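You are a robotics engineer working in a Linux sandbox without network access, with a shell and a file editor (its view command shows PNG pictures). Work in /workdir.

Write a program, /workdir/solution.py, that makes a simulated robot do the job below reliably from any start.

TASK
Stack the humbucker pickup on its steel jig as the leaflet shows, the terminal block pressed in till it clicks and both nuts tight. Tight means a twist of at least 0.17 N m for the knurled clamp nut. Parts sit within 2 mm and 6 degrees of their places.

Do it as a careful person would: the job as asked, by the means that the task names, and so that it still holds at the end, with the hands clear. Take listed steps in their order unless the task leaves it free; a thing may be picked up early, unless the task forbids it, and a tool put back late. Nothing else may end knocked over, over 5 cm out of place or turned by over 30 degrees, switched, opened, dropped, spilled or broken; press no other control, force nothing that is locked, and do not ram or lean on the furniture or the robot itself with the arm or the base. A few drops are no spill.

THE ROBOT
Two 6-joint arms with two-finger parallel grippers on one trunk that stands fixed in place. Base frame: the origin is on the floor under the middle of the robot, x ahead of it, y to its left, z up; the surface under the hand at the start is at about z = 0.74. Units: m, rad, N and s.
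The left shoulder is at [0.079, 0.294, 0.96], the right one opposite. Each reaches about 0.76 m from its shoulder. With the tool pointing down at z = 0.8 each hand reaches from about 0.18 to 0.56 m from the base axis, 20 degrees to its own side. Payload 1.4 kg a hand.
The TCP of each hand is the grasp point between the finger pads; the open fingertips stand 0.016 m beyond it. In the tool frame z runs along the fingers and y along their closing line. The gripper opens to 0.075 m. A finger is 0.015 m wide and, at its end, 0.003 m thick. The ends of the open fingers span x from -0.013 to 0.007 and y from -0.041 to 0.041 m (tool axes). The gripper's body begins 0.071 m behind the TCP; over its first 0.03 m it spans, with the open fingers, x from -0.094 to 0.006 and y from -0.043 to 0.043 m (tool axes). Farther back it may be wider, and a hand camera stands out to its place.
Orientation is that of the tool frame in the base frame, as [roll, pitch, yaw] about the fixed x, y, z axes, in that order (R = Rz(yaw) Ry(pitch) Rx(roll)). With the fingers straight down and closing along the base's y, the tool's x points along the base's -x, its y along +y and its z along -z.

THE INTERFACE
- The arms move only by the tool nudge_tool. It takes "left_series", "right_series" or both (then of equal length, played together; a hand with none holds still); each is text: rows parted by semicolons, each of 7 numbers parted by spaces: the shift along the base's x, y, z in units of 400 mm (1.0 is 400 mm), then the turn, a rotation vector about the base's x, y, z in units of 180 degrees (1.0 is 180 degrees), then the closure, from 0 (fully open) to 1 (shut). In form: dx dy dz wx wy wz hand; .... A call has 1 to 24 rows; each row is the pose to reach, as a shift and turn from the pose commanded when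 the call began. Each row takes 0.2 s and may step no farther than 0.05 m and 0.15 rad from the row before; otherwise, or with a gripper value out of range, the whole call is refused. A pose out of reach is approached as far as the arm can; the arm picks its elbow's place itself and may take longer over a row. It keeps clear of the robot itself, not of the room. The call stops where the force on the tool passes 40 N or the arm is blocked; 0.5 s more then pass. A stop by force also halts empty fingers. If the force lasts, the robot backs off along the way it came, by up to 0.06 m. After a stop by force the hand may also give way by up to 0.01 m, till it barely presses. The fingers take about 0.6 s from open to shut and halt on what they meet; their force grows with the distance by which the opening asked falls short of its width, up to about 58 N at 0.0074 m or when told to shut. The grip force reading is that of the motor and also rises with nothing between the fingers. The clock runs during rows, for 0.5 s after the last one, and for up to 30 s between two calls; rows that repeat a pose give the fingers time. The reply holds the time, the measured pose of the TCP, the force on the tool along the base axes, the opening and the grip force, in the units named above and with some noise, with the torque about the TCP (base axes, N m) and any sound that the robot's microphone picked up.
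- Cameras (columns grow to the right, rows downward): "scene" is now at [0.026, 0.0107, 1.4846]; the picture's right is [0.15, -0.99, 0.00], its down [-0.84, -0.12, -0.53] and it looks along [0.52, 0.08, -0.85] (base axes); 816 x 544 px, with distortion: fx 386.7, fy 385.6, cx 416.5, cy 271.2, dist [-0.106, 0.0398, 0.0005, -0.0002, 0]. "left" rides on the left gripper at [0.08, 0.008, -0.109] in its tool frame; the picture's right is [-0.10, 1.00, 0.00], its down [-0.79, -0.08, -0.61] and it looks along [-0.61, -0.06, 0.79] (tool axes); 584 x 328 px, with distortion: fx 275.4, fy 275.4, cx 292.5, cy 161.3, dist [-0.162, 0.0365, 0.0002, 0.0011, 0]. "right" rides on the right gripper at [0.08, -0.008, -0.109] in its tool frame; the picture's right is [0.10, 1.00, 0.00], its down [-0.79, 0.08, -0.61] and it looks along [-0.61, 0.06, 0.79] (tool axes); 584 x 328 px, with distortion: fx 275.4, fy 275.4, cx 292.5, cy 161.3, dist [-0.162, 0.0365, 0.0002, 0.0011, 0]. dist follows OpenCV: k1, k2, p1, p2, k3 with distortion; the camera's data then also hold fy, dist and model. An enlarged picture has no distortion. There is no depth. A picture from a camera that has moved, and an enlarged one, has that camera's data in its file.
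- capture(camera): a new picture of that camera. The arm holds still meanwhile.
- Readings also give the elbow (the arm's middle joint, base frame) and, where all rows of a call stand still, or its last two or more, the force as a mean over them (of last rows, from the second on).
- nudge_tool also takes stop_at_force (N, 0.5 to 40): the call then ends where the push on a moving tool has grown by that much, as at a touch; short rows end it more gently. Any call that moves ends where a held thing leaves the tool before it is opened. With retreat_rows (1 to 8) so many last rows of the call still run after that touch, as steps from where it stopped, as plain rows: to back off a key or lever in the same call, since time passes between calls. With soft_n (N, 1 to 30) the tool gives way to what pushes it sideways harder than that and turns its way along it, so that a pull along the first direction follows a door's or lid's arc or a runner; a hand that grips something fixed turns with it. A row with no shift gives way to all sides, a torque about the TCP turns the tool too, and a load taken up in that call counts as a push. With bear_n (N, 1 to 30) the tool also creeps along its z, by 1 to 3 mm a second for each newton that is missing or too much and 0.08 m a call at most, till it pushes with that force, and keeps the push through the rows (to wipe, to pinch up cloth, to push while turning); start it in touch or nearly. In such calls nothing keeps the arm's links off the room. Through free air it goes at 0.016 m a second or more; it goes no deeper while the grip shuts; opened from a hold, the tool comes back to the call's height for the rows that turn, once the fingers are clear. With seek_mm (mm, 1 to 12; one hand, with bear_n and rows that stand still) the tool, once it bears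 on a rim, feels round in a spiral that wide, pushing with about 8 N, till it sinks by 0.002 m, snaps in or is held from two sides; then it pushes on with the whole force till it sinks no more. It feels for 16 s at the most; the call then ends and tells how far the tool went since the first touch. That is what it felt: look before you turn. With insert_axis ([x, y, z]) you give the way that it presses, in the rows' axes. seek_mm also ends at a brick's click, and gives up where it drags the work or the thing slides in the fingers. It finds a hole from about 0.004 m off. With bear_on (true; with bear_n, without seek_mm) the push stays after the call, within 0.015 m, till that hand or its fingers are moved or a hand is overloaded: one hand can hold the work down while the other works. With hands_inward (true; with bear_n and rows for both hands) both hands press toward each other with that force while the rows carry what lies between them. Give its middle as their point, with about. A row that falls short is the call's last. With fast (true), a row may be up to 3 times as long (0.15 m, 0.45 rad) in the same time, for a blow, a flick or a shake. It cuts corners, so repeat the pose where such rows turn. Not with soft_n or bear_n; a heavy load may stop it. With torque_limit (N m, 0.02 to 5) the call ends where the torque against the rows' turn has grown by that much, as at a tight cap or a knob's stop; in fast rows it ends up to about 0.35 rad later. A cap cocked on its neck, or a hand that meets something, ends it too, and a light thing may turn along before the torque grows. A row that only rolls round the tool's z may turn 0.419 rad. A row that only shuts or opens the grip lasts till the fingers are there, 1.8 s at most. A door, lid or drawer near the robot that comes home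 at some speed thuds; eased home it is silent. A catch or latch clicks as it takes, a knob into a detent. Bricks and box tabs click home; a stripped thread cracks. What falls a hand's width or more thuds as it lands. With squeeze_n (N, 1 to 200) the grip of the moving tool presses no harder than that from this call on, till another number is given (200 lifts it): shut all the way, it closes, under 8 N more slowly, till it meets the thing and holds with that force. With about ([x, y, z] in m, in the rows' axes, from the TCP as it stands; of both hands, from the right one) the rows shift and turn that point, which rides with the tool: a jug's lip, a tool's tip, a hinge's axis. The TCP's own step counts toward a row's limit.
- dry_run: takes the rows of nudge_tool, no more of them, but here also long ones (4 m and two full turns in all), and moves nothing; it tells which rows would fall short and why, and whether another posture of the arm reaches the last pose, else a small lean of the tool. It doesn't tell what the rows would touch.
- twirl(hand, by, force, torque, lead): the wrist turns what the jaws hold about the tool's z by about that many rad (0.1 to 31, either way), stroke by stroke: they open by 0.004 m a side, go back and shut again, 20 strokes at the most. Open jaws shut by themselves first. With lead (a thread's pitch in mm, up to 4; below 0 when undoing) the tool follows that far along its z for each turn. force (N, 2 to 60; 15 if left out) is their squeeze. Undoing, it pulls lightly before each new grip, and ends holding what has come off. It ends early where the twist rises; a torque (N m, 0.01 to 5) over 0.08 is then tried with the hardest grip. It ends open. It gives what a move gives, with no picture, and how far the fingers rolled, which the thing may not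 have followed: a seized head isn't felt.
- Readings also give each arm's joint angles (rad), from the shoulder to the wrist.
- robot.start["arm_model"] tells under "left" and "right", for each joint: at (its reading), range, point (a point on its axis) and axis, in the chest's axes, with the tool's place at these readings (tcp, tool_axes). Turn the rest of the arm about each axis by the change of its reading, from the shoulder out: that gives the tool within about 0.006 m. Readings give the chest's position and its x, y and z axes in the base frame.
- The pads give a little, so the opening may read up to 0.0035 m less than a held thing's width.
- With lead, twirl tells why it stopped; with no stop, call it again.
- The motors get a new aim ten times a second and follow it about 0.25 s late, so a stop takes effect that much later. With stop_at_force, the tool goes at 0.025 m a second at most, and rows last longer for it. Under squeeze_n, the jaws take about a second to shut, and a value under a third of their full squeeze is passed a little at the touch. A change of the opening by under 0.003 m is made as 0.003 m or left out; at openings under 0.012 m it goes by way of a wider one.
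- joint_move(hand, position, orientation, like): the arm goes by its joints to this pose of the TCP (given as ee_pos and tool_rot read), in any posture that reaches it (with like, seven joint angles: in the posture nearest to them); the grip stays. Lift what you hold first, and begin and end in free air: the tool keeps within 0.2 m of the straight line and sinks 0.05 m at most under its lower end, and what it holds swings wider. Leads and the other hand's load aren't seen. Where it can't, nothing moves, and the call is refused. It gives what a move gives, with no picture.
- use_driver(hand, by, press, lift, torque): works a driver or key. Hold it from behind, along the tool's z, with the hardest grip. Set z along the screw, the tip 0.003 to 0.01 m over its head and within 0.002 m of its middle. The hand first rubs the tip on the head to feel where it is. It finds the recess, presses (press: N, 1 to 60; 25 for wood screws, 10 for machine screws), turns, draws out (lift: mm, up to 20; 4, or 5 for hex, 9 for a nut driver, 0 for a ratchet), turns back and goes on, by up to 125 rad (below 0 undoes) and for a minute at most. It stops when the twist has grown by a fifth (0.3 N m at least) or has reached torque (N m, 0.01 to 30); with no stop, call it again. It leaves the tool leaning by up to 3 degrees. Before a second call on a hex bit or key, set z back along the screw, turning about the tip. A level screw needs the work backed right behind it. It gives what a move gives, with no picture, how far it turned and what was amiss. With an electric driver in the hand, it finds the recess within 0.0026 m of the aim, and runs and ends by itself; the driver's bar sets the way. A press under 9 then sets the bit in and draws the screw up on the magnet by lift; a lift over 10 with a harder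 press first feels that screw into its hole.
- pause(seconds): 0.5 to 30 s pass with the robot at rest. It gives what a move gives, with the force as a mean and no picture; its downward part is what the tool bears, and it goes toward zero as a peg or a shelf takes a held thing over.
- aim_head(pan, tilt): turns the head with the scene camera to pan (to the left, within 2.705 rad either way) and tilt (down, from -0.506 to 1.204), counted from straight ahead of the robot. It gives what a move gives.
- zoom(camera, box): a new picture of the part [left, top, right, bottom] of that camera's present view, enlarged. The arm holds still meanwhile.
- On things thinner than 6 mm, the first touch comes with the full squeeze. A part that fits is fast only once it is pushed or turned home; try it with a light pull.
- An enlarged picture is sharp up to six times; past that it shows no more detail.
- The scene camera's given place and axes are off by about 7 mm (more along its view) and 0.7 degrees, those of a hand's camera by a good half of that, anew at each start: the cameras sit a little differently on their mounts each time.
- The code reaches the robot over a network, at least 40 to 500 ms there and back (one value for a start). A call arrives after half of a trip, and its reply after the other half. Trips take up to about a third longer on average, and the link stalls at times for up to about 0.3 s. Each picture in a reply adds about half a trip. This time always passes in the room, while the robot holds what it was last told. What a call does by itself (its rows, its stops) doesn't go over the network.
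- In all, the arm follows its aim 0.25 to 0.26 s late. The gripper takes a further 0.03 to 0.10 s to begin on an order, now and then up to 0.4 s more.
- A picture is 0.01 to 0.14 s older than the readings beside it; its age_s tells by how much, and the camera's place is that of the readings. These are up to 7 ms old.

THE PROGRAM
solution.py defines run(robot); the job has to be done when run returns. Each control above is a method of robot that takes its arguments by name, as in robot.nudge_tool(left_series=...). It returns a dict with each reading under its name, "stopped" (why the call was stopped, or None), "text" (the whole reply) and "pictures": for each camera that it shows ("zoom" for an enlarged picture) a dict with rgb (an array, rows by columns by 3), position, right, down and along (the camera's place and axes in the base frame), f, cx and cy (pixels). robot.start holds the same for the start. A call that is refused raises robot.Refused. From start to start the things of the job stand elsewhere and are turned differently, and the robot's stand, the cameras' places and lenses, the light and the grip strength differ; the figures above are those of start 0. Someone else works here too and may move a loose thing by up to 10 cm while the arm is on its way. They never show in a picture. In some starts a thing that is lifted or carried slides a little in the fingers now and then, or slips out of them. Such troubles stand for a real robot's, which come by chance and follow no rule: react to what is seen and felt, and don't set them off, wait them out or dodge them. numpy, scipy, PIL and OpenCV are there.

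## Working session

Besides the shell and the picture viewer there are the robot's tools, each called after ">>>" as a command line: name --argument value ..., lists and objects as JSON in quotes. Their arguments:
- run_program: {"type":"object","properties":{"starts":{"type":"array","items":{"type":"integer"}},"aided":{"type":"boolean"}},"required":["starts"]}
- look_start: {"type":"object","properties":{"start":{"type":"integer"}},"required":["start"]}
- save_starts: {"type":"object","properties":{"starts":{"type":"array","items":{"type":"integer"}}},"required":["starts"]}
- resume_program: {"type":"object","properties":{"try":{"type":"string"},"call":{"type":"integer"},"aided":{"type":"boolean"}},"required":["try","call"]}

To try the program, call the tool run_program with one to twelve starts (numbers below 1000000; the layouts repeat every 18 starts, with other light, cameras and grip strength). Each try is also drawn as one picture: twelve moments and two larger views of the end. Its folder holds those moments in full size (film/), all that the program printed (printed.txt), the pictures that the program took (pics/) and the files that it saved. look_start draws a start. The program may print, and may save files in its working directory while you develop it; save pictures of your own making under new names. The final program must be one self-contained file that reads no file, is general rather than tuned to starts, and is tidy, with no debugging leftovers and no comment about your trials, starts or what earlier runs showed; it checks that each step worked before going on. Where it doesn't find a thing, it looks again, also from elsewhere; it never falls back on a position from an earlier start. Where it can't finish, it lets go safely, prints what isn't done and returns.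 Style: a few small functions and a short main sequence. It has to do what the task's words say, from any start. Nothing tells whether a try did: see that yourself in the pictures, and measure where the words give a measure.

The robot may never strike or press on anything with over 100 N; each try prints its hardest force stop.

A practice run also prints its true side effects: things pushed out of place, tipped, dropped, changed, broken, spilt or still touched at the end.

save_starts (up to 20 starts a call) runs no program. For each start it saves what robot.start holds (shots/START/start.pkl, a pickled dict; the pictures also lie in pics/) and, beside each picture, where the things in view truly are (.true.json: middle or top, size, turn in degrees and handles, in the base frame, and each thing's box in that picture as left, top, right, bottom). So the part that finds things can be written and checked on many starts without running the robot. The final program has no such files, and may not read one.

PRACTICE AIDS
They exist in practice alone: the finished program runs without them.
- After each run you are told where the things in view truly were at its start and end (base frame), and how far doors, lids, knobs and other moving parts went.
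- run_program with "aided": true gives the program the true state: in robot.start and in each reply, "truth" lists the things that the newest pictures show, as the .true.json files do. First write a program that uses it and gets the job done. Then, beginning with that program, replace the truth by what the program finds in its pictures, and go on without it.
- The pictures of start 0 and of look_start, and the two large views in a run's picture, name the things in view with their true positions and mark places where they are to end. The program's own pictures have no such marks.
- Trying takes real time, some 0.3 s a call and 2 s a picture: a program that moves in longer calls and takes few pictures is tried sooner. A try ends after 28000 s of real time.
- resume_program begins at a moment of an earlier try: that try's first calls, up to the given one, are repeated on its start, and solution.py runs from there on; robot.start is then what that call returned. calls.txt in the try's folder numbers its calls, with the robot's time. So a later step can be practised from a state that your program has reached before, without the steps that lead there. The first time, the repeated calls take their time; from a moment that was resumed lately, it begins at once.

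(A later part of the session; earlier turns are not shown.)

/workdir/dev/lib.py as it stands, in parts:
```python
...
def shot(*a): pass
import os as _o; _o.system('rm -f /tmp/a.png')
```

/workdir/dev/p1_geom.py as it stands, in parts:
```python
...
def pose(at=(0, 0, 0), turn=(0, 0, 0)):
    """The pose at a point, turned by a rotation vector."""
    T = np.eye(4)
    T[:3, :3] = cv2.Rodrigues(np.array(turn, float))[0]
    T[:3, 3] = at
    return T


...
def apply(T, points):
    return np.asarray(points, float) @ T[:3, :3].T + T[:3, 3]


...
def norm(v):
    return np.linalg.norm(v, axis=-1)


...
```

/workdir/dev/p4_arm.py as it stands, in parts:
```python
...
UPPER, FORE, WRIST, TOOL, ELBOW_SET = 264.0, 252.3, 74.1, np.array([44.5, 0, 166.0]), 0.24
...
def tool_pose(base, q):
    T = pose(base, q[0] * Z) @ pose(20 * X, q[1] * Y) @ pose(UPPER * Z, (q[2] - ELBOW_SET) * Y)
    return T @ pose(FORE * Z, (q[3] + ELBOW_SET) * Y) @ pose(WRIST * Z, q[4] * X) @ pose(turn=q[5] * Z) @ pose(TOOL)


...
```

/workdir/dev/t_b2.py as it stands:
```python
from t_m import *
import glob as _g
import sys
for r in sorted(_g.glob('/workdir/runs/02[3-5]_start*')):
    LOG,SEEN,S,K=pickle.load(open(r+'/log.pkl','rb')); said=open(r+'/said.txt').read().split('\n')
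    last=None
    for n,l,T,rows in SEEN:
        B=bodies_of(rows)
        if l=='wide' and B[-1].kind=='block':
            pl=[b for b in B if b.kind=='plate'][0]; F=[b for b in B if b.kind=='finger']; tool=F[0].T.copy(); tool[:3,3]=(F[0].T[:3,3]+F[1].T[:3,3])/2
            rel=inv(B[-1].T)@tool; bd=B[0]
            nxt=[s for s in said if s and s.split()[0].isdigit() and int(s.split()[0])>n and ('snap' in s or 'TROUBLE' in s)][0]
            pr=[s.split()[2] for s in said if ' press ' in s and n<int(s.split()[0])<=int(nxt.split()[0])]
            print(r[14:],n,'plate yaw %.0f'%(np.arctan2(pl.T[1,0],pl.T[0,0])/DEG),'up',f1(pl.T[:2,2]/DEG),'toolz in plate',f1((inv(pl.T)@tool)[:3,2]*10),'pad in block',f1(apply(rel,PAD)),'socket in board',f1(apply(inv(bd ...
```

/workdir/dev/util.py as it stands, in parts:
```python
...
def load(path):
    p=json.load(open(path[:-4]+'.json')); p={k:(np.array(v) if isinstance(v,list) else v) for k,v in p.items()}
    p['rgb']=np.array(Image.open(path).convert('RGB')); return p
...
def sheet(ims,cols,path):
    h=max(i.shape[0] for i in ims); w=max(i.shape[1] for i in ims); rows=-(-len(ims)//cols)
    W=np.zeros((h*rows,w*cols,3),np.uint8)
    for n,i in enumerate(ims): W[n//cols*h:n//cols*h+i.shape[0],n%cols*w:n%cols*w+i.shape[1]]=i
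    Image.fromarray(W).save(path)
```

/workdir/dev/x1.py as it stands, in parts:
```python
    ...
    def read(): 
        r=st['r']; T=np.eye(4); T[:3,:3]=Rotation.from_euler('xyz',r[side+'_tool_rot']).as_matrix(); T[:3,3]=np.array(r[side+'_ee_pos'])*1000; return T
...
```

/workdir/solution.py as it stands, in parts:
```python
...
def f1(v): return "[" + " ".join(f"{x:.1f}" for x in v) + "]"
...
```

>>> run_program --starts '[26,28,35,39]'

```text
start 26: the program ran to its end; ended at 530 s after 402 calls; force stops 0; side effects: none; picture: runs/027_start26/film.png
truly, at the start (base frame, m): potting jig middle [0.412, 0.072, 0.774], turned 167.0 degrees; pickup base plate middle [0.426, 0.27, 0.768], turned -90.0 degrees; pickup coil middle [0.608, 0.3, 0.759], turned -165.0 degrees; pole piece middle [0.487, 0.162, 0.762], turned 165.0 degrees; pole piece middle [0.381, -0.199, 0.745], turned -91.0 degrees; pole piece middle [0.42, -0.1, 0.762], turned 49.0 degrees; pole piece middle [0.502, -0.113, 0.762], turned 92.0 degrees; pickup coil middle [0.596, 0.38, 0.756], turned 165.0 degrees; pole piece middle [0.497, -0.018, 0.762], turned 32.0 degrees; pole piece middle [0.411, -0.073, 0.762], turned -94.0 degrees; pole piece middle [0.568, -0.269, 0.762], turned 179.0 degrees; pole piece middle [0.631, -0.178, 0.762], turned 69.0 degrees; pickup cover middle [0.555, -0.16, 0.761], turned -93.0 degrees; clamp sleeve middle [0.585, -0.036, 0.761], turned -136.0 degrees; clamp sleeve middle [0.55, 0.18, 0.761], turned -22.0 degrees; knurled clamp nut middle [0.569, 0.051, 0.757], turned 31.0 degrees
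truly, at the end (base frame, m): potting jig middle [0.411, 0.072, 0.774], turned 167.0 degrees; pickup base plate middle [0.409, 0.063, 0.771], turned -13.0 degrees; pickup coil middle [0.608, 0.3, 0.759], turned -165.0 degrees; pole piece middle [0.487, 0.162, 0.762], turned 165.0 degrees; pole piece middle [0.381, -0.199, 0.745], turned -91.0 degrees; pole piece middle [0.421, -0.099, 0.762], turned 49.0 degrees; pole piece middle [0.502, -0.113, 0.762], turned 92.0 degrees; pickup coil middle [0.596, 0.38, 0.756], turned 165.0 degrees; pole piece middle [0.497, -0.018, 0.762], turned 32.0 degrees; pole piece middle [0.411, -0.073, 0.762], turned -94.0 degrees; pole piece middle [0.568, -0.269, 0.762], turned 180.0 degrees; pole piece middle [0.631, -0.178, 0.762], turned 69.0 degrees; pickup cover middle [0.555, -0.16, 0.761], turned -93.0 degrees; clamp sleeve middle [0.585, -0.036, 0.761], turned -136.0 degrees; clamp sleeve middle [0.55, 0.18, 0.761], turned -22.0 degrees; knurled clamp nut middle [0.569, 0.051, 0.757], turned 31.0 degrees
13 survey pl0.72 co0.96 coc0.47 cob0.42 bl0.81 nu0.92 nu0.88 sl0.78 sl0.78 pob0.82 pos0.81 pos0.77 pos0.77 pob0.70 pob0.62 pos0.56 pob0.44 t16
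98 TROUBLE 1: it doesn't go in t243
113 survey pl0.83 co0.95 coc0.48 cob0.47 bl0.79 nu0.92 nu0.89 sl0.79 sl0.79 pos0.82 pob0.79 pos0.77 pos0.74 pob0.68 pob0.61 pos0.58 pob0.43 t271
183   lean 0.81 [-0.7 -1.1 1.7][-0.1 0.4 -1.3]
185   lean 0.80 [-0.8 -1.7 1.5][-0.7 0.4 -0.1]
187   lean 0.77 [-0.8 -1.9 1.3][-0.4 0.2 0.1]
189   lean 0.81 [-0.9 -1.8 1.1][-0.3 0.1 -0.1]
190   ! ['heard: snap'] snap
191   lean 0.79 [-0.4 -1.6 0.2][-0.2 -0.0 0.0]

start 28: the program ran to its end; ended at 307 s after 316 calls; force stops 0; side effects: none; picture: runs/027_start28/film.png
truly, at the start (base frame, m): potting jig middle [0.417, 0.048, 0.776], turned 116.0 degrees; pickup base plate middle [0.426, 0.27, 0.768], turned -90.0 degrees; pickup coil middle [0.611, 0.335, 0.759], turned 41.0 degrees; pole piece middle [0.462, -0.257, 0.762], turned 38.0 degrees; pole piece middle [0.387, -0.12, 0.751], turned -126.0 degrees; pole piece middle [0.63, -0.188, 0.762], turned -9.0 degrees; pole piece middle [0.488, -0.125, 0.762], turned -178.0 degrees; pickup coil middle [0.511, 0.34, 0.759], turned -70.0 degrees; pole piece middle [0.396, -0.153, 0.762], turned 42.0 degrees; pole piece middle [0.61, -0.242, 0.762], turned -175.0 degrees; pole piece middle [0.489, -0.295, 0.745], turned -2.0 degrees; pole piece middle [0.491, -0.081, 0.762], turned -166.0 degrees; pickup cover middle [0.555, -0.16, 0.761], turned -93.0 degrees; clamp sleeve middle [0.547, 0.116, 0.761], turned 119.0 degrees; clamp sleeve middle [0.616, 0.139, 0.761], turned 8.0 degrees; knurled clamp nut middle [0.613, 0.094, 0.757], turned -99.0 degrees
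truly, at the end (base frame, m): potting jig middle [0.417, 0.048, 0.776], turned 116.0 degrees; pickup base plate middle [0.408, 0.043, 0.773], turned -65.0 degrees; pickup coil middle [0.611, 0.335, 0.759], turned 41.0 degrees; pole piece middle [0.462, -0.257, 0.762], turned 38.0 degrees; pole piece middle [0.387, -0.12, 0.751], turned -126.0 degrees; pole piece middle [0.63, -0.188, 0.762], turned -9.0 degrees; pole piece middle [0.488, -0.125, 0.762], turned -178.0 degrees; pickup coil middle [0.511, 0.34, 0.759], turned -70.0 degrees; pole piece middle [0.396, -0.153, 0.762], turned 42.0 degrees; pole piece middle [0.61, -0.242, 0.762], turned -175.0 degrees; pole piece middle [0.489, -0.295, 0.745], turned -2.0 degrees; pole piece middle [0.491, -0.081, 0.762], turned -166.0 degrees; pickup cover middle [0.555, -0.16, 0.761], turned -93.0 degrees; clamp sleeve middle [0.547, 0.116, 0.761], turned 119.0 degrees; clamp sleeve middle [0.616, 0.139, 0.761], turned 8.0 degrees; knurled clamp nut middle [0.613, 0.094, 0.757], turned -99.0 degrees
13 survey pl0.73 co0.94 cob0.70 coc0.54 bl0.73 nu0.93 nu0.92 sl0.78 sl0.72 pob0.83 pob0.74 pos0.74 pob0.61 pos0.58 pob0.46 pos0.40 pos0.31 t15
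96   lean 0.80 [0.1 -1.1 1.7][-1.3 -1.0 -0.9]
98   lean 0.76 [0.0 -0.9 1.9][-6.2 2.3 0.1]
100   lean 0.79 [-0.1 -0.8 1.2][-3.8 1.8 0.1]
102   lean 0.78 [-0.2 -1.0 1.3][-1.2 -0.2 -0.1]
103   ! ['heard: snap'] snap
104   lean 0.84 [-0.1 -0.4 0.3][-0.6 -0.1 0.1]

start 35: the program ran to its end; ended at 579 s after 443 calls; force stops 0; side effects: none; picture: runs/027_start35/film.png
truly, at the start (base frame, m): potting jig middle [0.436, 0.063, 0.776], turned -34.0 degrees; pickup base plate middle [0.426, 0.27, 0.768], turned -90.0 degrees; pickup coil middle [0.572, 0.311, 0.759], turned 85.0 degrees; pole piece middle [0.495, -0.208, 0.762], turned -170.0 degrees; pole piece middle [0.386, -0.08, 0.751], turned 39.0 degrees; pole piece middle [0.631, -0.202, 0.762], turned -128.0 degrees; pole piece middle [0.453, -0.053, 0.762], turned -140.0 degrees; pickup coil middle [0.525, 0.29, 0.759], turned -93.0 degrees; pole piece middle [0.48, -0.054, 0.762], turned 47.0 degrees; pole piece middle [0.488, -0.141, 0.762], turned -172.0 degrees; pole piece middle [0.562, -0.268, 0.762], turned -113.0 degrees; pole piece middle [0.413, -0.068, 0.762], turned 97.0 degrees; pickup cover middle [0.555, -0.16, 0.761], turned -93.0 degrees; clamp sleeve middle [0.632, 0.138, 0.761], turned -31.0 degrees; clamp sleeve middle [0.602, -0.038, 0.761], turned -43.0 degrees; knurled clamp nut middle [0.575, 0.116, 0.757], turned -56.0 degrees
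truly, at the end (base frame, m): potting jig middle [0.435, 0.063, 0.776], turned -34.0 degrees; pickup base plate middle [0.43, 0.055, 0.773], turned -33.0 degrees; pickup coil middle [0.572, 0.311, 0.759], turned 85.0 degrees; pole piece middle [0.495, -0.208, 0.762], turned -170.0 degrees; pole piece middle [0.386, -0.08, 0.751], turned 39.0 degrees; pole piece middle [0.631, -0.202, 0.762], turned -128.0 degrees; pole piece middle [0.453, -0.053, 0.762], turned -140.0 degrees; pickup coil middle [0.525, 0.29, 0.759], turned -93.0 degrees; pole piece middle [0.48, -0.054, 0.762], turned 47.0 degrees; pole piece middle [0.488, -0.141, 0.762], turned -172.0 degrees; pole piece middle [0.562, -0.268, 0.762], turned -113.0 degrees; pole piece middle [0.413, -0.068, 0.762], turned 97.0 degrees; pickup cover middle [0.555, -0.16, 0.761], turned -93.0 degrees; clamp sleeve middle [0.632, 0.138, 0.761], turned -31.0 degrees; clamp sleeve middle [0.602, -0.038, 0.761], turned -43.0 degrees; knurled clamp nut middle [0.575, 0.116, 0.757], turned -56.0 degrees
13 survey pl0.67 co0.88 cob0.63 coc0.45 bl0.73 nu0.92 nu0.92 sl0.78 sl0.58 pob0.87 pob0.81 pob0.78 pos0.72 pos0.68 pos0.67 pob0.64 pos0.53 t15
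109   lean 0.84 [-5.8 5.3 -0.7][0.8 0.3 -0.5]
111   lean 0.82 [-5.9 5.4 -0.6][-1.8 0.9 -0.7]
113   lean 0.82 [-5.8 5.7 -0.6][-0.9 0.1 0.9]
115   lean 0.84 [-5.9 5.5 -0.6][-0.7 0.3 0.4]
117   lean 0.87 [-5.9 5.6 -0.7][-0.7 0.3 0.4]
119   lean 0.85 [-5.9 5.6 -0.7][-0.7 0.3 0.4]
121   lean 0.87 [-5.6 5.9 -0.6][-0.7 0.4 1.3]
123   lean 0.86 [-5.8 5.6 -0.7][-0.9 0.6 0.3]
125   lean 0.86 [-5.6 6.0 -0.7][-1.1 0.2 1.5]
141   lean 0.78 [0.3 0.7 4.2][-2.5 1.1 -0.1]
143   lean 0.86 [-1.4 3.7 4.3][-0.4 0.0 -0.2]
145   lean 0.86 [-1.4 3.8 4.3][-0.3 0.4 0.3]
147   lean 0.83 [-1.2 4.1 4.5][-0.5 0.2 0.7]
149   lean 0.86 [-1.0 4.5 4.5][-0.4 -0.0 1.0]
151   lean 0.86 [-1.1 4.2 4.4][-0.6 0.2 0.1]
153   lean 0.88 [-1.0 4.5 4.4][-0.6 0.1 0.6]
155   lean 0.89 [-1.1 4.1 4.3][-0.7 0.2 -0.0]
157   lean 0.88 [-1.0 4.5 4.4][-0.8 -0.0 1.1]
174   lean 0.80 [-0.3 7.1 -0.6][-0.6 -0.0 0.5]
176   lean 0.83 [-0.8 6.3 -0.8][-1.5 0.5 -0.2]
178   lean 0.85 [-0.5 6.8 -0.7][-1.0 -0.0 0.6]
180   lean 0.85 [-0.4 7.0 -0.7][-0.9 0.2 0.8]
182   lean 0.86 [-0.3 7.1 -0.7][-1.0 0.2 0.8]
184   lean 0.86 [-0.3 7.1 -0.8][-1.0 0.1 0.7]
186   lean 0.85 [-0.3 7.1 -0.8][-1.1 0.1 0.7]
188   lean 0.84 [-0.7 6.5 -0.8][-1.2 0.2 -0.1]
190   lean 0.84 [-0.6 6.8 -0.9][-1.0 0.3 0.7]
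191 TROUBLE 2: it doesn't go in t403
207 stack 0.86 t436
207 survey co0.91 cob0.62 coc0.44 bl0.64 nu0.92 nu0.91 sl0.81 sl0.58 pob0.82 pob0.81 pob0.76 pos0.69 pos0.69 pos0.64 pob0.64 pos0.49 t436
228   lean 0.83 [-0.0 -1.3 1.1][-0.2 -0.4 1.2]
230   lean 0.84 [-0.1 -1.6 0.9][-1.9 1.1 -0.2]
231   ! ['heard: snap'] snap
232   lean 0.88 [0.1 -1.4 -0.2][-0.8 0.1 0.6]

start 39: the program ran to its end; ended at 362 s after 308 calls; force stops 0; side effects: none; picture: runs/027_start39/film.png
truly, at the start (base frame, m): potting jig middle [0.475, 0.05, 0.776], turned -90.0 degrees; pickup base plate middle [0.426, 0.27, 0.768], turned -90.0 degrees; pickup coil middle [0.622, 0.304, 0.759], turned -74.0 degrees; pole piece middle [0.381, -0.097, 0.745], turned 90.0 degrees; pole piece middle [0.382, -0.134, 0.745], turned 90.0 degrees; pole piece middle [0.382, -0.21, 0.745], turned -91.0 degrees; pole piece middle [0.502, -0.172, 0.762], turned -13.0 degrees; pickup coil middle [0.529, 0.271, 0.759], turned 91.0 degrees; pole piece middle [0.388, -0.034, 0.751], turned -46.0 degrees; pole piece middle [0.467, -0.145, 0.763], turned 39.0 degrees; pole piece middle [0.569, -0.263, 0.762], turned -109.0 degrees; pole piece middle [0.463, -0.077, 0.762], turned -72.0 degrees; pickup cover middle [0.555, -0.16, 0.761], turned -93.0 degrees; clamp sleeve middle [0.626, -0.01, 0.761], turned -32.0 degrees; clamp sleeve middle [0.635, 0.158, 0.761], turned -119.0 degrees; knurled clamp nut middle [0.555, 0.01, 0.757], turned 34.0 degrees
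truly, at the end (base frame, m): potting jig middle [0.475, 0.05, 0.776], turned -90.0 degrees; pickup base plate middle [0.465, 0.051, 0.773], turned -90.0 degrees; pickup coil middle [0.622, 0.304, 0.759], turned -74.0 degrees; pole piece middle [0.381, -0.097, 0.745], turned 90.0 degrees; pole piece middle [0.382, -0.134, 0.745], turned 90.0 degrees; pole piece middle [0.382, -0.21, 0.745], turned -91.0 degrees; pole piece middle [0.502, -0.172, 0.762], turned -13.0 degrees; pickup coil middle [0.529, 0.271, 0.759], turned 91.0 degrees; pole piece middle [0.388, -0.034, 0.751], turned -46.0 degrees; pole piece middle [0.468, -0.145, 0.763], turned 40.0 degrees; pole piece middle [0.569, -0.263, 0.762], turned -109.0 degrees; pole piece middle [0.463, -0.077, 0.762], turned -72.0 degrees; pickup cover middle [0.555, -0.16, 0.761], turned -93.0 degrees; clamp sleeve middle [0.626, -0.01, 0.761], turned -32.0 degrees; clamp sleeve middle [0.635, 0.158, 0.761], turned -119.0 degrees; knurled clamp nut middle [0.555, 0.01, 0.757], turned 34.0 degrees
13 survey pl0.73 co0.95 cob0.82 coc0.48 bl0.73 nu0.90 nu0.83 sl0.72 sl0.67 pob0.80 pos0.75 pob0.66 pob0.63 pob0.62 pos0.58 pos0.34 pos0.32 t17
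56 TROUBLE 2: it is not where it was t163
68 stack 0.86 t181
68 survey co0.94 cob0.82 coc0.49 bl0.73 nu0.90 nu0.83 sl0.73 sl0.68 pob0.82 pos0.72 pob0.65 pob0.62 pob0.61 pos0.59 pos0.35 pos0.32 t181
89   lean 0.83 [-0.3 -0.9 1.7][-0.4 -0.5 -0.6]
91   lean 0.75 [-0.2 -0.8 1.5][2.9 -0.5 0.0]
93   lean 0.85 [0.0 -0.4 1.2][-2.3 -0.2 0.4]
95   lean 0.76 [-0.2 -0.8 1.1][2.8 -0.5 -0.3]
96   ! ['heard: snap'] snap
97   lean 0.83 [-0.0 -0.2 0.3][-1.8 0.1 0.4]
```

```bash
cd /workdir/runs; awk '$1>=66 && $1<=109' 027_start35/said.txt | cut -c1-150 | grep -v "  close"; echo; awk '$1>=30 && $1<=70' 027_start26/said.txt | cut -c1-150 | head -36; echo;  awk '$1>=48 && $1<=89' 027_start39/said.txt | cut -c1-170 | grep -v "  close\|survey"
```

```text
70   hold 0.78 [-0.3 -0.1 0.4][3.0 -0.0 -0.1] tries (0.0, 0, 1)
72  rest err [-7.2 7.2 2.1][0.2 2.2 -1.0] miss [1.6 0.5 2.7][0.1 -0.2 -0.0]
74 2 block  at [298.2 155.4 745.0] left cost 21 tilt -35 skew 0 rest False
78  pick 0.85 0.86 tint 0.87  part [-0.0 0.0 0.0][0.0 0.0 -0.1] err [-7.2 2.7 7.5][-0.1 1.9 -0.7] miss [1.1 -0.2 20.9][0.5 1.0 1.0]
80  touched -3.5
82  pick 0.00 0.93 tint 0.85  part [-0.0 -0.0 0.0][-0.0 0.0 0.4] err [-6.6 4.1 4.2][-0.1 1.9 -0.7] miss [-0.5 0.9 1.1][-1.2 1.0 0.3]
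88  wide 0.87 0.93 stack [-0.1 0.2 0.0][0.0 -0.2 0.5] err [-3.6 4.5 2.5][-1.0 0.8 -0.1] miss [1.9 0.3 17.2][0.6 -0.7 0.0]
88   hold 0.84 [-0.0 0.2 0.9][-0.8 0.3 -0.0] tries (0.0, 0, 1)
90  hover miss [2.0 -1.0 3.9][-0.4 -2.0 -0.4]
92  hover miss [-0.3 0.8 4.5][0.4 -0.6 -0.4]
95  stir 3 miss [-0.4 -0.1 0.2][1.3 1.3 -0.0]
97  stir 4 miss [-0.1 -1.7 -0.7][1.9 1.3 -0.0]
99  stir 5.5 miss [1.9 -0.5 0.0][1.6 0.0 -0.2]
101  hover miss [-0.8 1.6 2.9][0.9 0.4 0.3]
104  stir 3 miss [0.3 -0.4 -0.9][0.5 -0.2 -0.1]
106  stir 4 miss [-0.3 -1.8 -1.2][0.0 0.1 -0.3]
108  stir 5.5 miss [-1.5 5.0 -5.9][1.0 -0.1 -0.4]
109   lean 0.84 [-5.8 5.3 -0.7][0.8 0.3 -0.5]

34  pick 0.56 0.85 tint 0.66  part [-0.0 -0.0 0.0][0.0 -0.0 0.0] err [-19.9 7.4 -1.8][-1.0 3.4 2.1] miss [-1.0 3.6 31.5][-0.5 0.9 1.0]
36  pick 0.00 0.86 tint 0.66  part [-0.0 0.1 0.0][0.0 -0.0 -0.0] err [-20.0 8.1 -2.6][-1.0 3.4 2.1] miss [1.2 1.0 -1.2][0.2 -0.0 -0.0]
37  closed 57.0 of 58 force 50.1 moved [-0.2 1.3 -1.1][0.3 0.1 0.1]
41  wide 0.79 0.85 stack [3.8 0.7 0.8][0.1 -7.5 0.2] err [-15.1 14.9 -2.4][0.7 3.9 1.5] miss [-2.6 0.2 49.4][0.2 0.8 0.2]
41   hold 0.90 [-0.2 -0.3 0.8][0.5 0.5 -0.4] tries (0.0, 0, 1)
43   close 0.72 hold 0.89 [0.1 0.1 -0.1][0.1 -0.0 -0.0] err [-15.8 15.0 -4.2][1.0 4.1 1.2]
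43  hover miss [-0.5 -0.3 7.7][-0.0 0.1 -0.3]
46   close 0.78 hold 0.91 [0.1 0.0 0.0][-0.0 -0.1 -0.0] err [-14.9 15.1 -3.4][0.9 4.1 1.1]
46  stir 3 miss [-4.2 0.3 1.2][-0.1 1.0 -0.1]
48   close 0.81 hold 0.89 [0.0 -0.0 -0.0][0.0 0.0 0.0] err [-14.8 15.0 -3.5][0.8 4.1 1.1]
48  stir 4 miss [-3.0 0.1 0.7][0.0 1.6 -0.1]
50   close 0.83 hold 0.89 [0.0 0.0 -0.0][0.0 -0.0 0.0] err [-14.7 14.8 -3.5][0.7 4.0 1.1]
50  stir 5.5 miss [-1.6 0.3 1.8][-0.3 1.9 -0.0]
52   close 0.78 hold 0.81 [-0.0 -0.1 0.1][0.0 0.1 -0.0] err [-15.0 15.6 -4.4][0.8 4.1 1.1]
52  hover miss [-0.6 0.1 5.5][0.2 0.1 -0.2]
55   close 0.86 hold 0.89 [0.1 0.1 0.1][-0.0 -0.1 0.0] err [-14.8 14.3 -4.2][0.8 4.0 0.9]
55  stir 3 miss [-3.6 -0.6 0.8][0.1 0.7 -0.5]
57   close 0.86 hold 0.90 [0.0 -0.0 0.0][0.1 -0.1 0.0] err [-14.5 14.9 -4.1][0.7 4.0 1.0]
57  stir 4 miss [-0.4 -1.0 1.1][-0.9 0.8 0.1]
59   close 0.85 hold 0.88 [0.0 0.0 -0.0][-0.1 -0.0 0.1] err [-14.3 14.4 -3.9][0.7 4.0 1.0]
59  stir 5.5 miss [-0.6 -0.5 1.7][-0.7 0.5 0.0]
61   close 0.79 hold 0.84 [0.0 -0.0 0.1][-0.1 0.1 0.0] err [-14.4 16.3 -4.5][0.7 4.0 1.1]
61  hover miss [-1.8 1.7 4.3][-0.1 0.1 0.2]
64   close 0.79 hold 0.86 [-0.0 0.0 -0.0][0.2 0.0 0.0] err [-14.3 15.5 -4.0][0.8 3.9 1.0]
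64  stir 3 miss [-2.8 1.1 2.3][0.6 0.6 -0.2]
66   close 0.85 hold 0.88 [0.0 -0.0 -0.1][0.1 0.1 -0.0] err [-14.4 15.8 -4.1][0.7 4.0 1.1]
66  stir 4 miss [-2.1 0.3 0.2][0.5 1.3 0.2]
68   close 0.84 hold 0.86 [-0.0 0.0 0.0][0.0 0.0 0.0] err [-14.2 16.0 -3.9][0.6 3.9 1.2]
68  stir 5.5 miss [0.3 -0.6 2.1][0.4 1.0 0.1]
70   close 0.77 hold 0.86 [-0.1 -0.1 0.0][-0.0 -0.0 0.0] err [-15.0 15.9 -5.0][0.9 3.9 1.0]
70  hover miss [-2.0 -0.1 1.5][0.3 0.2 -0.1]

48  lower to 5.9 miss [-0.7 -0.4 7.4][-0.0 -0.2 0.0]
53  placed 0.90 tint 0.55 off [-0.3 0.1 -0.5][-0.1 0.5 0.1]
53 checkpoint 2
53 2 block  at [633.6 76.8 756.0] left cost 38 tilt 40 skew 0 rest [343.3 102.2 745.0]
56  pick 0.93 0.18 tint 0.00  part [-1.2 -0.8 -0.0][-0.0 -0.0 1.5] err [-2.4 4.4 -0.2][-1.0 -0.5 -1.2] miss [1.5 1.2 18.8][-0.1 -0.7 -2.2]
56 TROUBLE 2: it is not where it was
56 checkpoint 2
68 stack 0.86
68 2 block  at [577.0 68.1 756.0] left cost 27 tilt -30 skew 0 rest False
71  pick 0.79 0.80 tint 0.85  part [-0.0 0.0 0.0][-0.0 0.0 -0.0] err [-0.4 6.5 4.2][-1.5 -0.3 0.0] miss [-0.6 3.2 16.6][-0.6 0.3 1.1]
73  touched 0.8
75  pick 0.00 0.85 tint 0.86  part [-0.0 0.0 0.0][-0.0 0.0 1.9] err [-0.4 6.0 4.9][-1.5 -0.3 0.0] miss [0.4 2.4 0.0][-0.2 -0.4 -1.3]
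77  pick 0.00 0.92 tint 0.86  part [0.0 0.0 0.0][-0.0 -0.0 -0.8] err [-0.7 6.3 4.9][-1.5 -0.3 0.0] miss [0.0 -0.5 1.5][-0.4 -0.1 1.0]
83  wide 0.72 0.86 stack [-0.0 -0.1 0.0][0.0 -0.0 0.3] err [-3.2 5.3 -0.9][-0.1 0.0 -1.3] miss [-2.9 2.2 18.2][0.7 0.1 -0.7]
83   hold 0.89 [0.2 -0.0 -0.2][-0.0 -0.3 0.0] tries (0.0, 0, 1)
85  hover miss [0.2 -0.3 4.0][0.2 0.1 -0.3]
88  stir 3 miss [-1.3 0.1 -3.3][-0.3 0.5 -0.5]
89   lean 0.83 [-0.3 -0.9 1.7][-0.4 -0.5 -0.6]
```

```bash
cd /workdir/dev; export OMP_NUM_THREADS=1 OPENBLAS_NUM_THREADS=1; sed -i "s#'/workdir/runs/02\[3-5\]_start\*'#sys.argv[1]#" t_b2.py; python t_b2.py '/workdir/runs/027*'; python - <<'E'
import pickle,glob,collections,re
rows=sum([pickle.load(open(f,'rb')) for f in glob.glob('/workdir/runs/027*/body.pkl')],[])
print(len(rows)); c=collections.Counter(re.sub(r'[-0-9.]+','#',r[3])[:200] for r in rows)
for k,v in c.most_common(8): print(v,k)
E
```

```text
027_start26 175 plate yaw -12 up [-1.4 0.3] toolz in plate [0.1 -8.2 -5.8] pad in block [0.0 5.5 9.1] socket in board [17.8 -117.2] 190   ! ['heard: snap' ['19'] 4
027_start28 90 plate yaw -64 up [-0.1 0.4] toolz in plate [0.1 8.2 -5.7] pad in block [0.0 -4.9 9.7] socket in board [19.3 -139.2] 103   ! ['heard: snap' ['19'] 4
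027_start35 88 plate yaw -33 up [-0.3 0.1] toolz in plate [-0.1 -8.0 -6.0] pad in block [-0.0 6.7 9.7] socket in board [13.9 -106.4] 191 TROUBLE 2: it does ['29'] 24
027_start35 220 plate yaw -33 up [-0.2 0.1] toolz in plate [-0.2 -8.5 -5.2] pad in block [-0.0 6.4 9.5] socket in board [14.8 -107.2] 231   ! ['heard: snap' ['11'] 2
027_start39 83 plate yaw -90 up [0.3 0.1] toolz in plate [0.1 8.6 -5.1] pad in block [0.0 -6.7 8.4] socket in board [-0.2 -85.5] 96   ! ['heard: snap'] ['19'] 4
800
686 every row is in reach
95 right hand would fall short: row # (row #: the arm would meet the robot's body; short by # m and # rad; no clear posture reaches the last pose from here; it does with the tool turned by [#, #, #] rad 
11 right hand would fall short: row # (row #: the arm would meet the robot's body; short by # m and # rad; no clear posture reaches the last pose from here)
8 right hand would fall short: row # (row #: the arm would meet the robot's body; short by # m and # rad; another posture of the arm reaches the last pose)
```

```bash
cd /workdir/dev; export OMP_NUM_THREADS=1 OPENBLAS_NUM_THREADS=1; grep -E "bearings|wide" ../runs/027_start26/said.txt | cut -c1-130; cat > t_body2.py <<'E'
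from lib import *
import glob,re
rows=sum([pickle.load(open(f,'rb')) for f in sorted(glob.glob('/workdir/runs/027*/body.pkl'))],[])
def pts(base,q):
    T1=pose(base,q[0]*Z)@pose(20*X,q[1]*Y); T2=T1@pose(UPPER*Z,(q[2]-ELBOW_SET)*Y); T3=T2@pose(FORE*Z,(q[3]+ELBOW_SET)*Y); T4=T3@pose(WRIST*Z,q[4]*X); T=tool_pose(base,q)
    return dict(el=T2[:3,3],fm=apply(T2,FORE/2*Z),j4=T3[:3,3],j5=T4[:3,3],g=apply(T,[-44,0,-110]),cam=apply(T,[85,0,-115]),tcp=T[:3,3])
bad=np.array(['short' in r[3] for r in rows]); Q=np.array([r[2] for r in rows]); P=[pts(r[1],r[2]) for r in rows]
print({tuple(r[1].round()) for r in rows})
for k in P[0]:
    p=np.array([x[k] for x in P]); best=[]
    for x0 in range(-100,101,20):
      for hy in range(0,200,20):
        d=np.hypot((p[:,0]-x0).clip(0),(abs(p[:,1])-hy).clip(0)); o=np.argsort(d); e=np.cumsum(~bad[o])+bad.sum()-np.cumsum(bad[o]); best.append((int(e.min()),x0,hy,round(d[o][e.argmin()])))
    print(k,min(best))
print(bad.sum())
import matplotlib; matplotlib.use('Agg'); import matplotlib.pyplot as plt
f,ax=plt.subplots(2,3,figsize=(13,8))
for a,k in zip(ax[0],('el','j4','cam')):
    p=np.array([x[k] for x in P]); a.scatter(p[:,0],p[:,1],c=np.where(bad,'r','b'),s=7); a.set_title(k); a.grid()
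for a,(i,j) in zip(ax[1],((0,1),(0,2),(1,2))): a.scatter(Q[:,i],Q[:,j],c=np.where(bad,'r','b'),s=7); a.set_title(f'q{i} q{j}'); a.grid()
plt.tight_layout(); plt.savefig('/tmp/a.png',dpi=90)
E
python t_body2.py
```

```text
20 bearings left 0.77 [-16.3 12.9 -0.8][0.0 3.8 1.5] jig up [-2.1 0.0 57.3]
29 bearings right 0.81 [-17.3 7.2 -0.4][3.1 -0.8 -0.5] jig up [-1.8 0.0 57.3]
41  wide 0.79 0.85 stack [3.8 0.7 0.8][0.1 -7.5 0.2] err [-15.1 14.9 -2.4][0.7 3.9 1.5] miss [-2.6 0.2 49.4][0.2 0.8 0.2]
125  wide 0.81 0.97 stack [1.3 0.1 1.4][0.0 -3.1 0.3] err [-15.2 14.0 0.2][0.8 4.0 1.7] miss [-1.4 0.0 52.1][0.2 0.5 0.3]
175  wide 0.76 0.86 stack [0.1 -0.2 -0.1][-0.0 0.2 -0.6] err [-10.4 14.7 -3.0][-0.2 4.1 1.3] miss [2.5 2.8 18.7][0.0 0.5 0.1]
{(np.float64(60.0), np.float64(-300.0), np.float64(960.0))}
el (93, -100, 60, 252)
fm (92, 0, 60, 165)
j4 (90, -100, 140, 277)
j5 (90, -20, 80, 211)
g (92, -100, 0, 323)
cam (78, -80, 180, 261)
tcp (105, -100, 160, 375)
114Traceback (most recent call last):
  File "/workdir/dev/t_body2.py", line 16, in <module>
    import matplotlib; matplotlib.use('Agg'); import matplotlib.pyplot as plt
    ^^^^^^^^^^^^^^^^^
ModuleNotFoundError: No module named 'matplotlib'
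```

```bash
cd /workdir/dev; export OMP_NUM_THREADS=1 OPENBLAS_NUM_THREADS=1; python - <<'E'
s=open('t_body2.py').read(); s=s[:s.index('import matplotlib')]
s+='''
def panel(x,y,name):
    im=np.full((360,420,3),255,np.uint8); u=30+380*(x-x.min())/np.ptp(x); v=335-320*(y-y.min())/np.ptp(y)
    for a,b,c in sorted(zip(u,v,bad),key=lambda t:t[2]): cv2.circle(im,(int(a),int(b)),2,(255,0,0) if c else (0,0,255),-1)
    cv2.putText(im,f'{name} x {x.min():.2f}..{x.max():.2f} y {y.min():.2f}..{y.max():.2f}',(2,355),0,.42,(0,0,0),1,cv2.LINE_AA); return im
G=lambda k:np.array([x[k] for x in P])
if __name__=='__main__':
  sheet([panel(*G(k).T[:2],k) for k in('el','j4','cam')]+[panel(Q[:,i],Q[:,j],f'q{i} q{j}') for i,j in((0,1),(0,2),(2,3))],3,'/tmp/a.png')
  print([r[3][40:130] for r in rows if 'short' in r[3]][:3])
'''
open('t_body2.py','w').write(s)
E
python t_body2.py | tail -1
```

```text
["1: the arm would meet the robot's body; short by 0.021 m and 0.175 rad; no clear posture r", "1: the arm would meet the robot's body; short by 0.069 m and 0.681 rad; no clear posture r", "1: the arm would meet the robot's body; short by 0.063 m and 0.175 rad; no clear posture r"]
```

View /tmp/a.png

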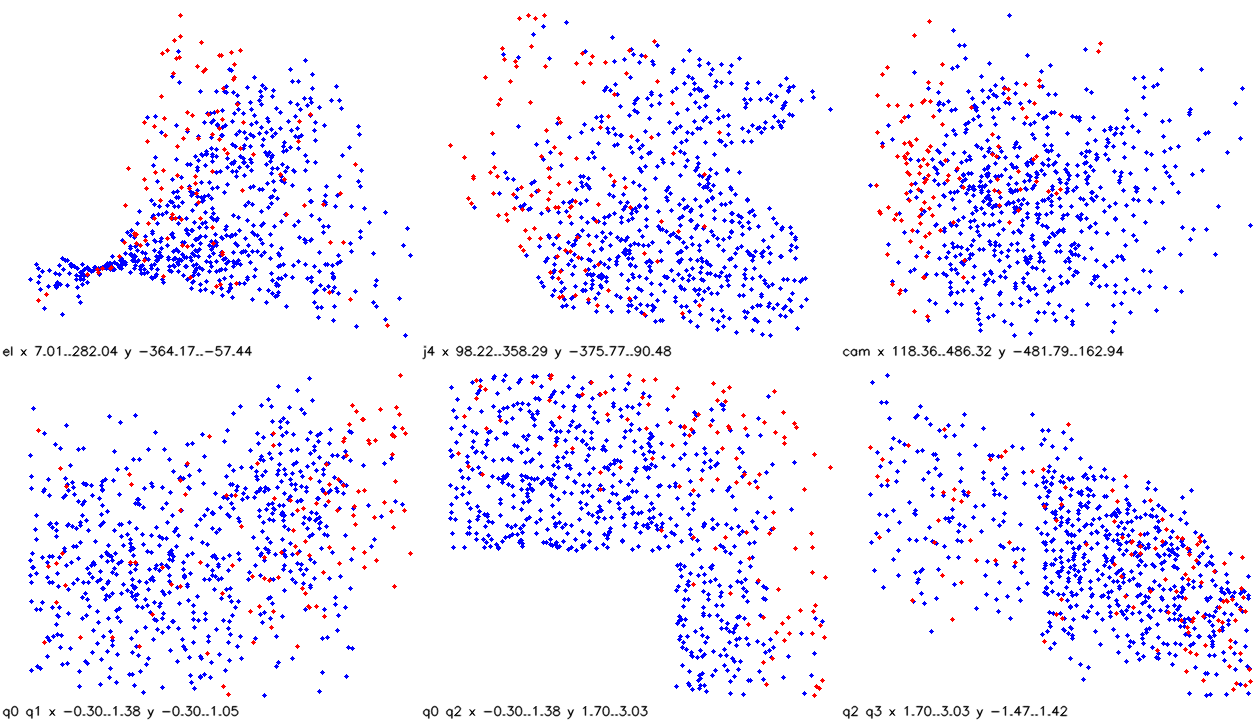

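```bash
cd /workdir/dev; export OMP_NUM_THREADS=1 OPENBLAS_NUM_THREADS=1; cat > t_body3.py <<'E'
import io,contextlib
with contextlib.redirect_stdout(io.StringIO()): exec(open('t_body2.py').read().split('def panel')[0])
G=lambda k:np.array([x[k] for x in P])
feats={}
for k in P[0]:
    p=G(k)
    for x0 in range(-60,101,20):
        for y0 in range(-340,1,20):
            feats[f'{k} cyl {x0},{y0}']=np.hypot(p[:,0]-x0,p[:,1]-y0)
            for z0 in range(700,1300,100): feats[f'{k} sph {x0},{y0},{z0}']=norm(p-[x0,y0,z0])
    feats[k+' x']=p[:,0]
for a in np.arange(-1,1.01,.1):
    for b in np.arange(-1,1.01,.1): feats[f'lin -q0 {a:.1f}q1 {b:.1f}q2']=-Q[:,0]+a*Q[:,1]+b*Q[:,2]
left=np.ones(len(bad),bool)
for it in range(5):
    best=[]
    for name,d in feats.items():
        dd=d[left]; b=bad[left]; o=np.argsort(dd); g=np.cumsum(b[o])-1.0*np.cumsum(~b[o]); i=g.argmax(); best.append((g[i],name,dd[o][i],int(b[o][:i+1].sum()),int((~b[o][:i+1]).sum())))
    best.sort(reverse=True); print(best[:4]); left&=feats[best[0][1]]>best[0][2]
print(bad[left].sum(),left.sum())
for i in np.flatnonzero(bad&left)[:30]: print(Q[i].round(2).tolist(),f1(P[i]['cam']),f1(P[i]['tcp']),rows[i][3][84:112])
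E
python t_body3.py | cut -c1-330
```

```text
[(np.float64(44.0), 'cam sph -60,-120,700', np.float64(287.35893710714157), 53, 9), (np.float64(41.0), 'cam sph -60,-100,700', np.float64(286.8152123975972), 48, 7), (np.float64(41.0), 'cam sph -40,-120,700', np.float64(268.3406413023375), 49, 8), (np.float64(41.0), 'cam sph -40,-100,700', np.float64(275.1310305723324), 52, 11)]
[(np.float64(28.0), 'g sph 20,-20,800', np.float64(222.78131781991343), 31, 3), (np.float64(28.0), 'g sph 0,-20,800', np.float64(239.0756569664389), 31, 3), (np.float64(28.0), 'g sph -40,-20,800', np.float64(269.55320585417314), 29, 1), (np.float64(27.0), 'g sph 40,-20,800', np.float64(209.62363423882667), 32, 5)]
[(np.float64(10.0), 'cam sph -60,-340,700', np.float64(278.16971196315654), 12, 2), (np.float64(10.0), 'cam sph -60,-320,700', np.float64(276.4027838690953), 12, 2), (np.float64(10.0), 'cam sph -40,-320,700', np.float64(260.424526595791), 12, 2), (np.float64(9.0), 'cam sph 60,-320,800', np.float64(132.08528257010562), 11, 2)]
[(np.float64(3.0), 'j5 sph -20,-320,900', np.float64(237.10117187587417), 3, 0), (np.float64(3.0), 'cam sph 80,0,800', np.float64(121.3012680445981), 3, 0), (np.float64(3.0), 'cam sph 100,0,800', np.float64(104.03907571072843), 3, 0), (np.float64(2.0), 'lin -q0 0.1q1 0.4q2', np.float64(-0.5340411411830351), 2, 0)]
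[(np.float64(3.0), 'cam sph 80,0,800', np.float64(121.3012680445981), 3, 0), (np.float64(3.0), 'cam sph 100,0,800', np.float64(104.03907571072843), 3, 0), (np.float64(2.0), 'lin -q0 0.1q1 0.4q2', np.float64(-0.5340411411830351), 2, 0), (np.float64(2.0), 'lin -q0 0.1q1 0.3q2', np.float64(-0.7135215353672231), 2, 0)]
12 684
[1.09, 0.77, 2.02, -0.45, 0.33, 1.45] [175.7 149.2 815.4] [310.0 153.6 766.6] t by 0.063 m and 0.175 rad; 
[0.58, -0.29, 2.91, -0.35, 0.26, -0.02] [178.5 -241.7 853.5] [311.0 -188.3 847.8] t by 0.004 m and 0.035 rad; 
[1.09, 0.58, 1.84, 0.78, 0.79, 1.74] [188.8 63.2 834.3] [306.4 -15.5 813.9] t by 0.037 m and 0.192 rad; 
[1.33, 0.92, 1.73, -0.04, 0.63, -0.81] [248.3 15.6 835.9] [294.1 124.2 754.9] t by 0.027 m and 0.122 rad; 
[1.2, 0.76, 1.95, -0.39, -0.15, -1.58] [339.5 89.6 855.5] [271.2 194.0 785.4] t by 0.039 m and 0.227 rad; 
[1.13, 0.92, 1.85, -0.61, -0.48, -1.13] [341.9 105.6 768.8] [264.8 225.8 761.8] t by 0.051 m and 0.244 rad; 
[1.03, 0.59, 2.58, -0.4, 0.87, -1.57] [280.0 -172.1 925.9] [334.8 -146.3 796.4] t by 0.004 m and 0.07 rad; n
[-0.17, 0.66, 2.98, -1.36, 0.37, -1.04] [174.0 -443.8 823.1] [306.1 -439.0 768.6] t by 0.045 m and 0.157 rad; 
[-0.16, 0.3, 2.61, -0.09, 0.82, -0.12] [170.8 -366.4 854.9] [264.6 -459.2 799.8] t by 0.016 m and 0.052 rad; 
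[1.18, 0.57, 1.93, -0.09, 0.57, 1.04] [161.0 121.3 848.8] [302.2 139.9 835.3] t by 0.056 m and 0.122 rad; 
[0.17, 0.26, 2.74, -0.42, -0.5, 0.45] [179.6 -205.1 840.9] [302.4 -160.7 782.5] t by 0.011 m and 0.052 rad; 
[-0.22, 0.25, 2.65, -0.02, -0.13, 0.39] [186.7 -271.4 848.0] [287.5 -310.6 754.5] t by 0.014 m and 0.07 rad; n
```

```bash
cd /workdir/dev; export OMP_NUM_THREADS=1 OPENBLAS_NUM_THREADS=1; cat > t_body4.py <<'E'
import io,contextlib
with contextlib.redirect_stdout(io.StringIO()): exec(open('t_body2.py').read().split('def panel')[0])
base=rows[0][1]
extra=[[0.923,0.527,2.409,-0.677,1.819-1.571,0.274],[0.672,0.302,2.854,-0.803,2.033-1.571,0.398],[0.866,0.098,2.354,0.773,2.37-1.571,1.588]]
T=np.array([tool_pose(base,q) for q in Q])
for q in extra[:1]:
    for s5 in (1,-1):
      for s6 in (1,-1): print(s5,s6,f1(tool_pose(base,np.array(q)*[1,1,1,1,s5,s6])[:3,3]))
best=[]
for pt in [(x,0,z) for x in (-44,0,40,80) for z in (-110,-166,-200)]:
    W=T[:,:3,:3]@np.array(pt,float)+T[:,:3,3]; C=T[:,:3,:3]@np.array([80,0,-109.])+T[:,:3,3]
    for a in range(180,240,10):
      for b in range(180,270,10):
        for c in (1.05,1.12,1.2,1.3):
          for d in (0,200,220,230,240,250):
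            for e in (2.72,2.85,2.95,3.05):
              f=(C[:,0]<a)|(norm(W[:,:2])<b)|(Q[:,0]>c)|(norm(C[:,:2])<d)|(Q[:,2]>e)
              best.append((3*int((bad&~f).sum())+int((f&~bad).sum()),int((bad&~f).sum()),int((f&~bad).sum()),pt,a,b,c,d,e))
best.sort()
for b in best[:6]: print(b)
C=T[:,:3,:3]@np.array([80,0,-109.])+T[:,:3,3]; f=(C[:,0]<205)|(Q[:,0]>1.12)|(Q[:,2]>2.72); print('now',(bad&~f).sum(),(f&~bad).sum())
_,_,_,pt,a,b,c,d,e=best[0]; W=T[:,:3,:3]@np.array(pt,float)+T[:,:3,3]; f=(C[:,0]<a)|(norm(W[:,:2])<b)|(Q[:,0]>c)|(norm(C[:,:2])<d)|(Q[:,2]>e)
for i in np.flatnonzero(bad&~f): print(Q[i].round(2).tolist(),f1(C[i]),f1(W[i]),rows[i][3][84:112])
E
python t_body4.py
```

```text
1 1 [335.6 15.9 776.2]
1 -1 [351.4 -1.9 779.9]
-1 1 [267.8 61.4 779.9]
-1 -1 [289.2 51.0 776.2]
(104, 13, 65, (-44, 0, -110), 190, 240, 1.12, 0, 3.05)
(104, 15, 59, (-44, 0, -110), 190, 230, 1.12, 0, 3.05)
(104, 16, 56, (40, 0, -166), 190, 200, 1.12, 0, 3.05)
(104, 16, 56, (80, 0, -166), 190, 180, 1.12, 0, 3.05)
(105, 12, 69, (-44, 0, -110), 190, 240, 1.12, 200, 3.05)
(105, 14, 63, (-44, 0, -110), 190, 230, 1.12, 200, 3.05)
now 4 227
[1.09, 0.58, 1.84, 0.78, 0.79, 1.74] [195.2 58.8 833.7] [263.9 6.0 922.3] t by 0.037 m and 0.192 rad; 
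[0.92, 0.35, 2.35, 0.11, 0.43, 1.66] [193.3 22.1 847.1] [265.5 -67.5 893.3] t by 0.022 m and 0.122 rad; 
[0.6, 0.25, 2.68, 0.29, 0.98, 1.69] [208.7 -172.6 779.6] [240.7 -233.3 882.9] t by 0.06 m and 0.576 rad; a
[0.56, -0.26, 3.0, -0.23, 0.87, 1.21] [199.2 -176.4 824.5] [224.0 -248.0 922.7] t by 0.034 m and 0.401 rad; 
[0.72, 0.08, 2.56, 0.28, 0.85, 1.22] [197.4 -134.4 832.7] [264.3 -176.9 928.1] t by 0.016 m and 0.192 rad; 
[-0.14, 0.58, 2.81, -0.85, 0.98, 0.46] [213.6 -337.7 739.7] [273.8 -376.7 840.9] t by 0.133 m and 0.646 rad; 
[1.03, 0.59, 2.58, -0.4, 0.87, -1.57] [282.7 -170.4 918.8] [231.4 -99.7 830.7] t by 0.004 m and 0.07 rad; n
[0.89, 0.48, 2.79, -0.05, 0.89, -1.49] [254.8 -255.2 930.0] [195.7 -203.0 834.3] t by 0.009 m and 0.157 rad; 
[0.71, 0.68, 2.97, -1.41, 0.38, 1.62] [195.4 -60.3 820.0] [238.5 -174.0 844.2] t by 0.04 m and 0.401 rad; n
[0.5, 0.79, 3.03, -1.34, 0.47, -1.15] [213.9 -361.4 828.2] [227.4 -238.5 819.2] t by 0.007 m and 0.052 rad; 
[-0.18, 0.09, 3.01, -0.59, 0.32, 0.76] [203.5 -261.5 802.1] [243.6 -351.5 877.3] t by 0.077 m and 0.489 rad; 
[1.12, 0.84, 2.37, -0.6, 0.92, -1.54] [283.0 -118.7 876.4] [238.3 -37.4 794.1] t by 0.017 m and 0.227 rad; 
[-0.22, 0.25, 2.65, -0.02, -0.13, 0.39] [192.7 -273.9 843.2] [292.2 -343.6 868.1] t by 0.014 m and 0.07 rad; n
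```

```bash
cd /workdir/dev; export OMP_NUM_THREADS=1 OPENBLAS_NUM_THREADS=1; cat >> t_body4.py <<'E'
print('----')
for a,b,e in ((205,235,2.9),(215,235,2.9),(215,240,2.85),(210,235,2.85)):
    f=(C[:,0]<a)|(norm(W[:,:2])<b)|(Q[:,0]>1.12)|(Q[:,2]>e); print(a,b,e,(bad&~f).sum(),(f&~bad).sum())
E
python t_body4.py | tail -4; python show.py x1.4 027_start26 41 46 125 
```

```text
205 235 2.9 6 143
215 235 2.9 4 165
215 240 2.85 3 192
210 235 2.85 5 178
3
```

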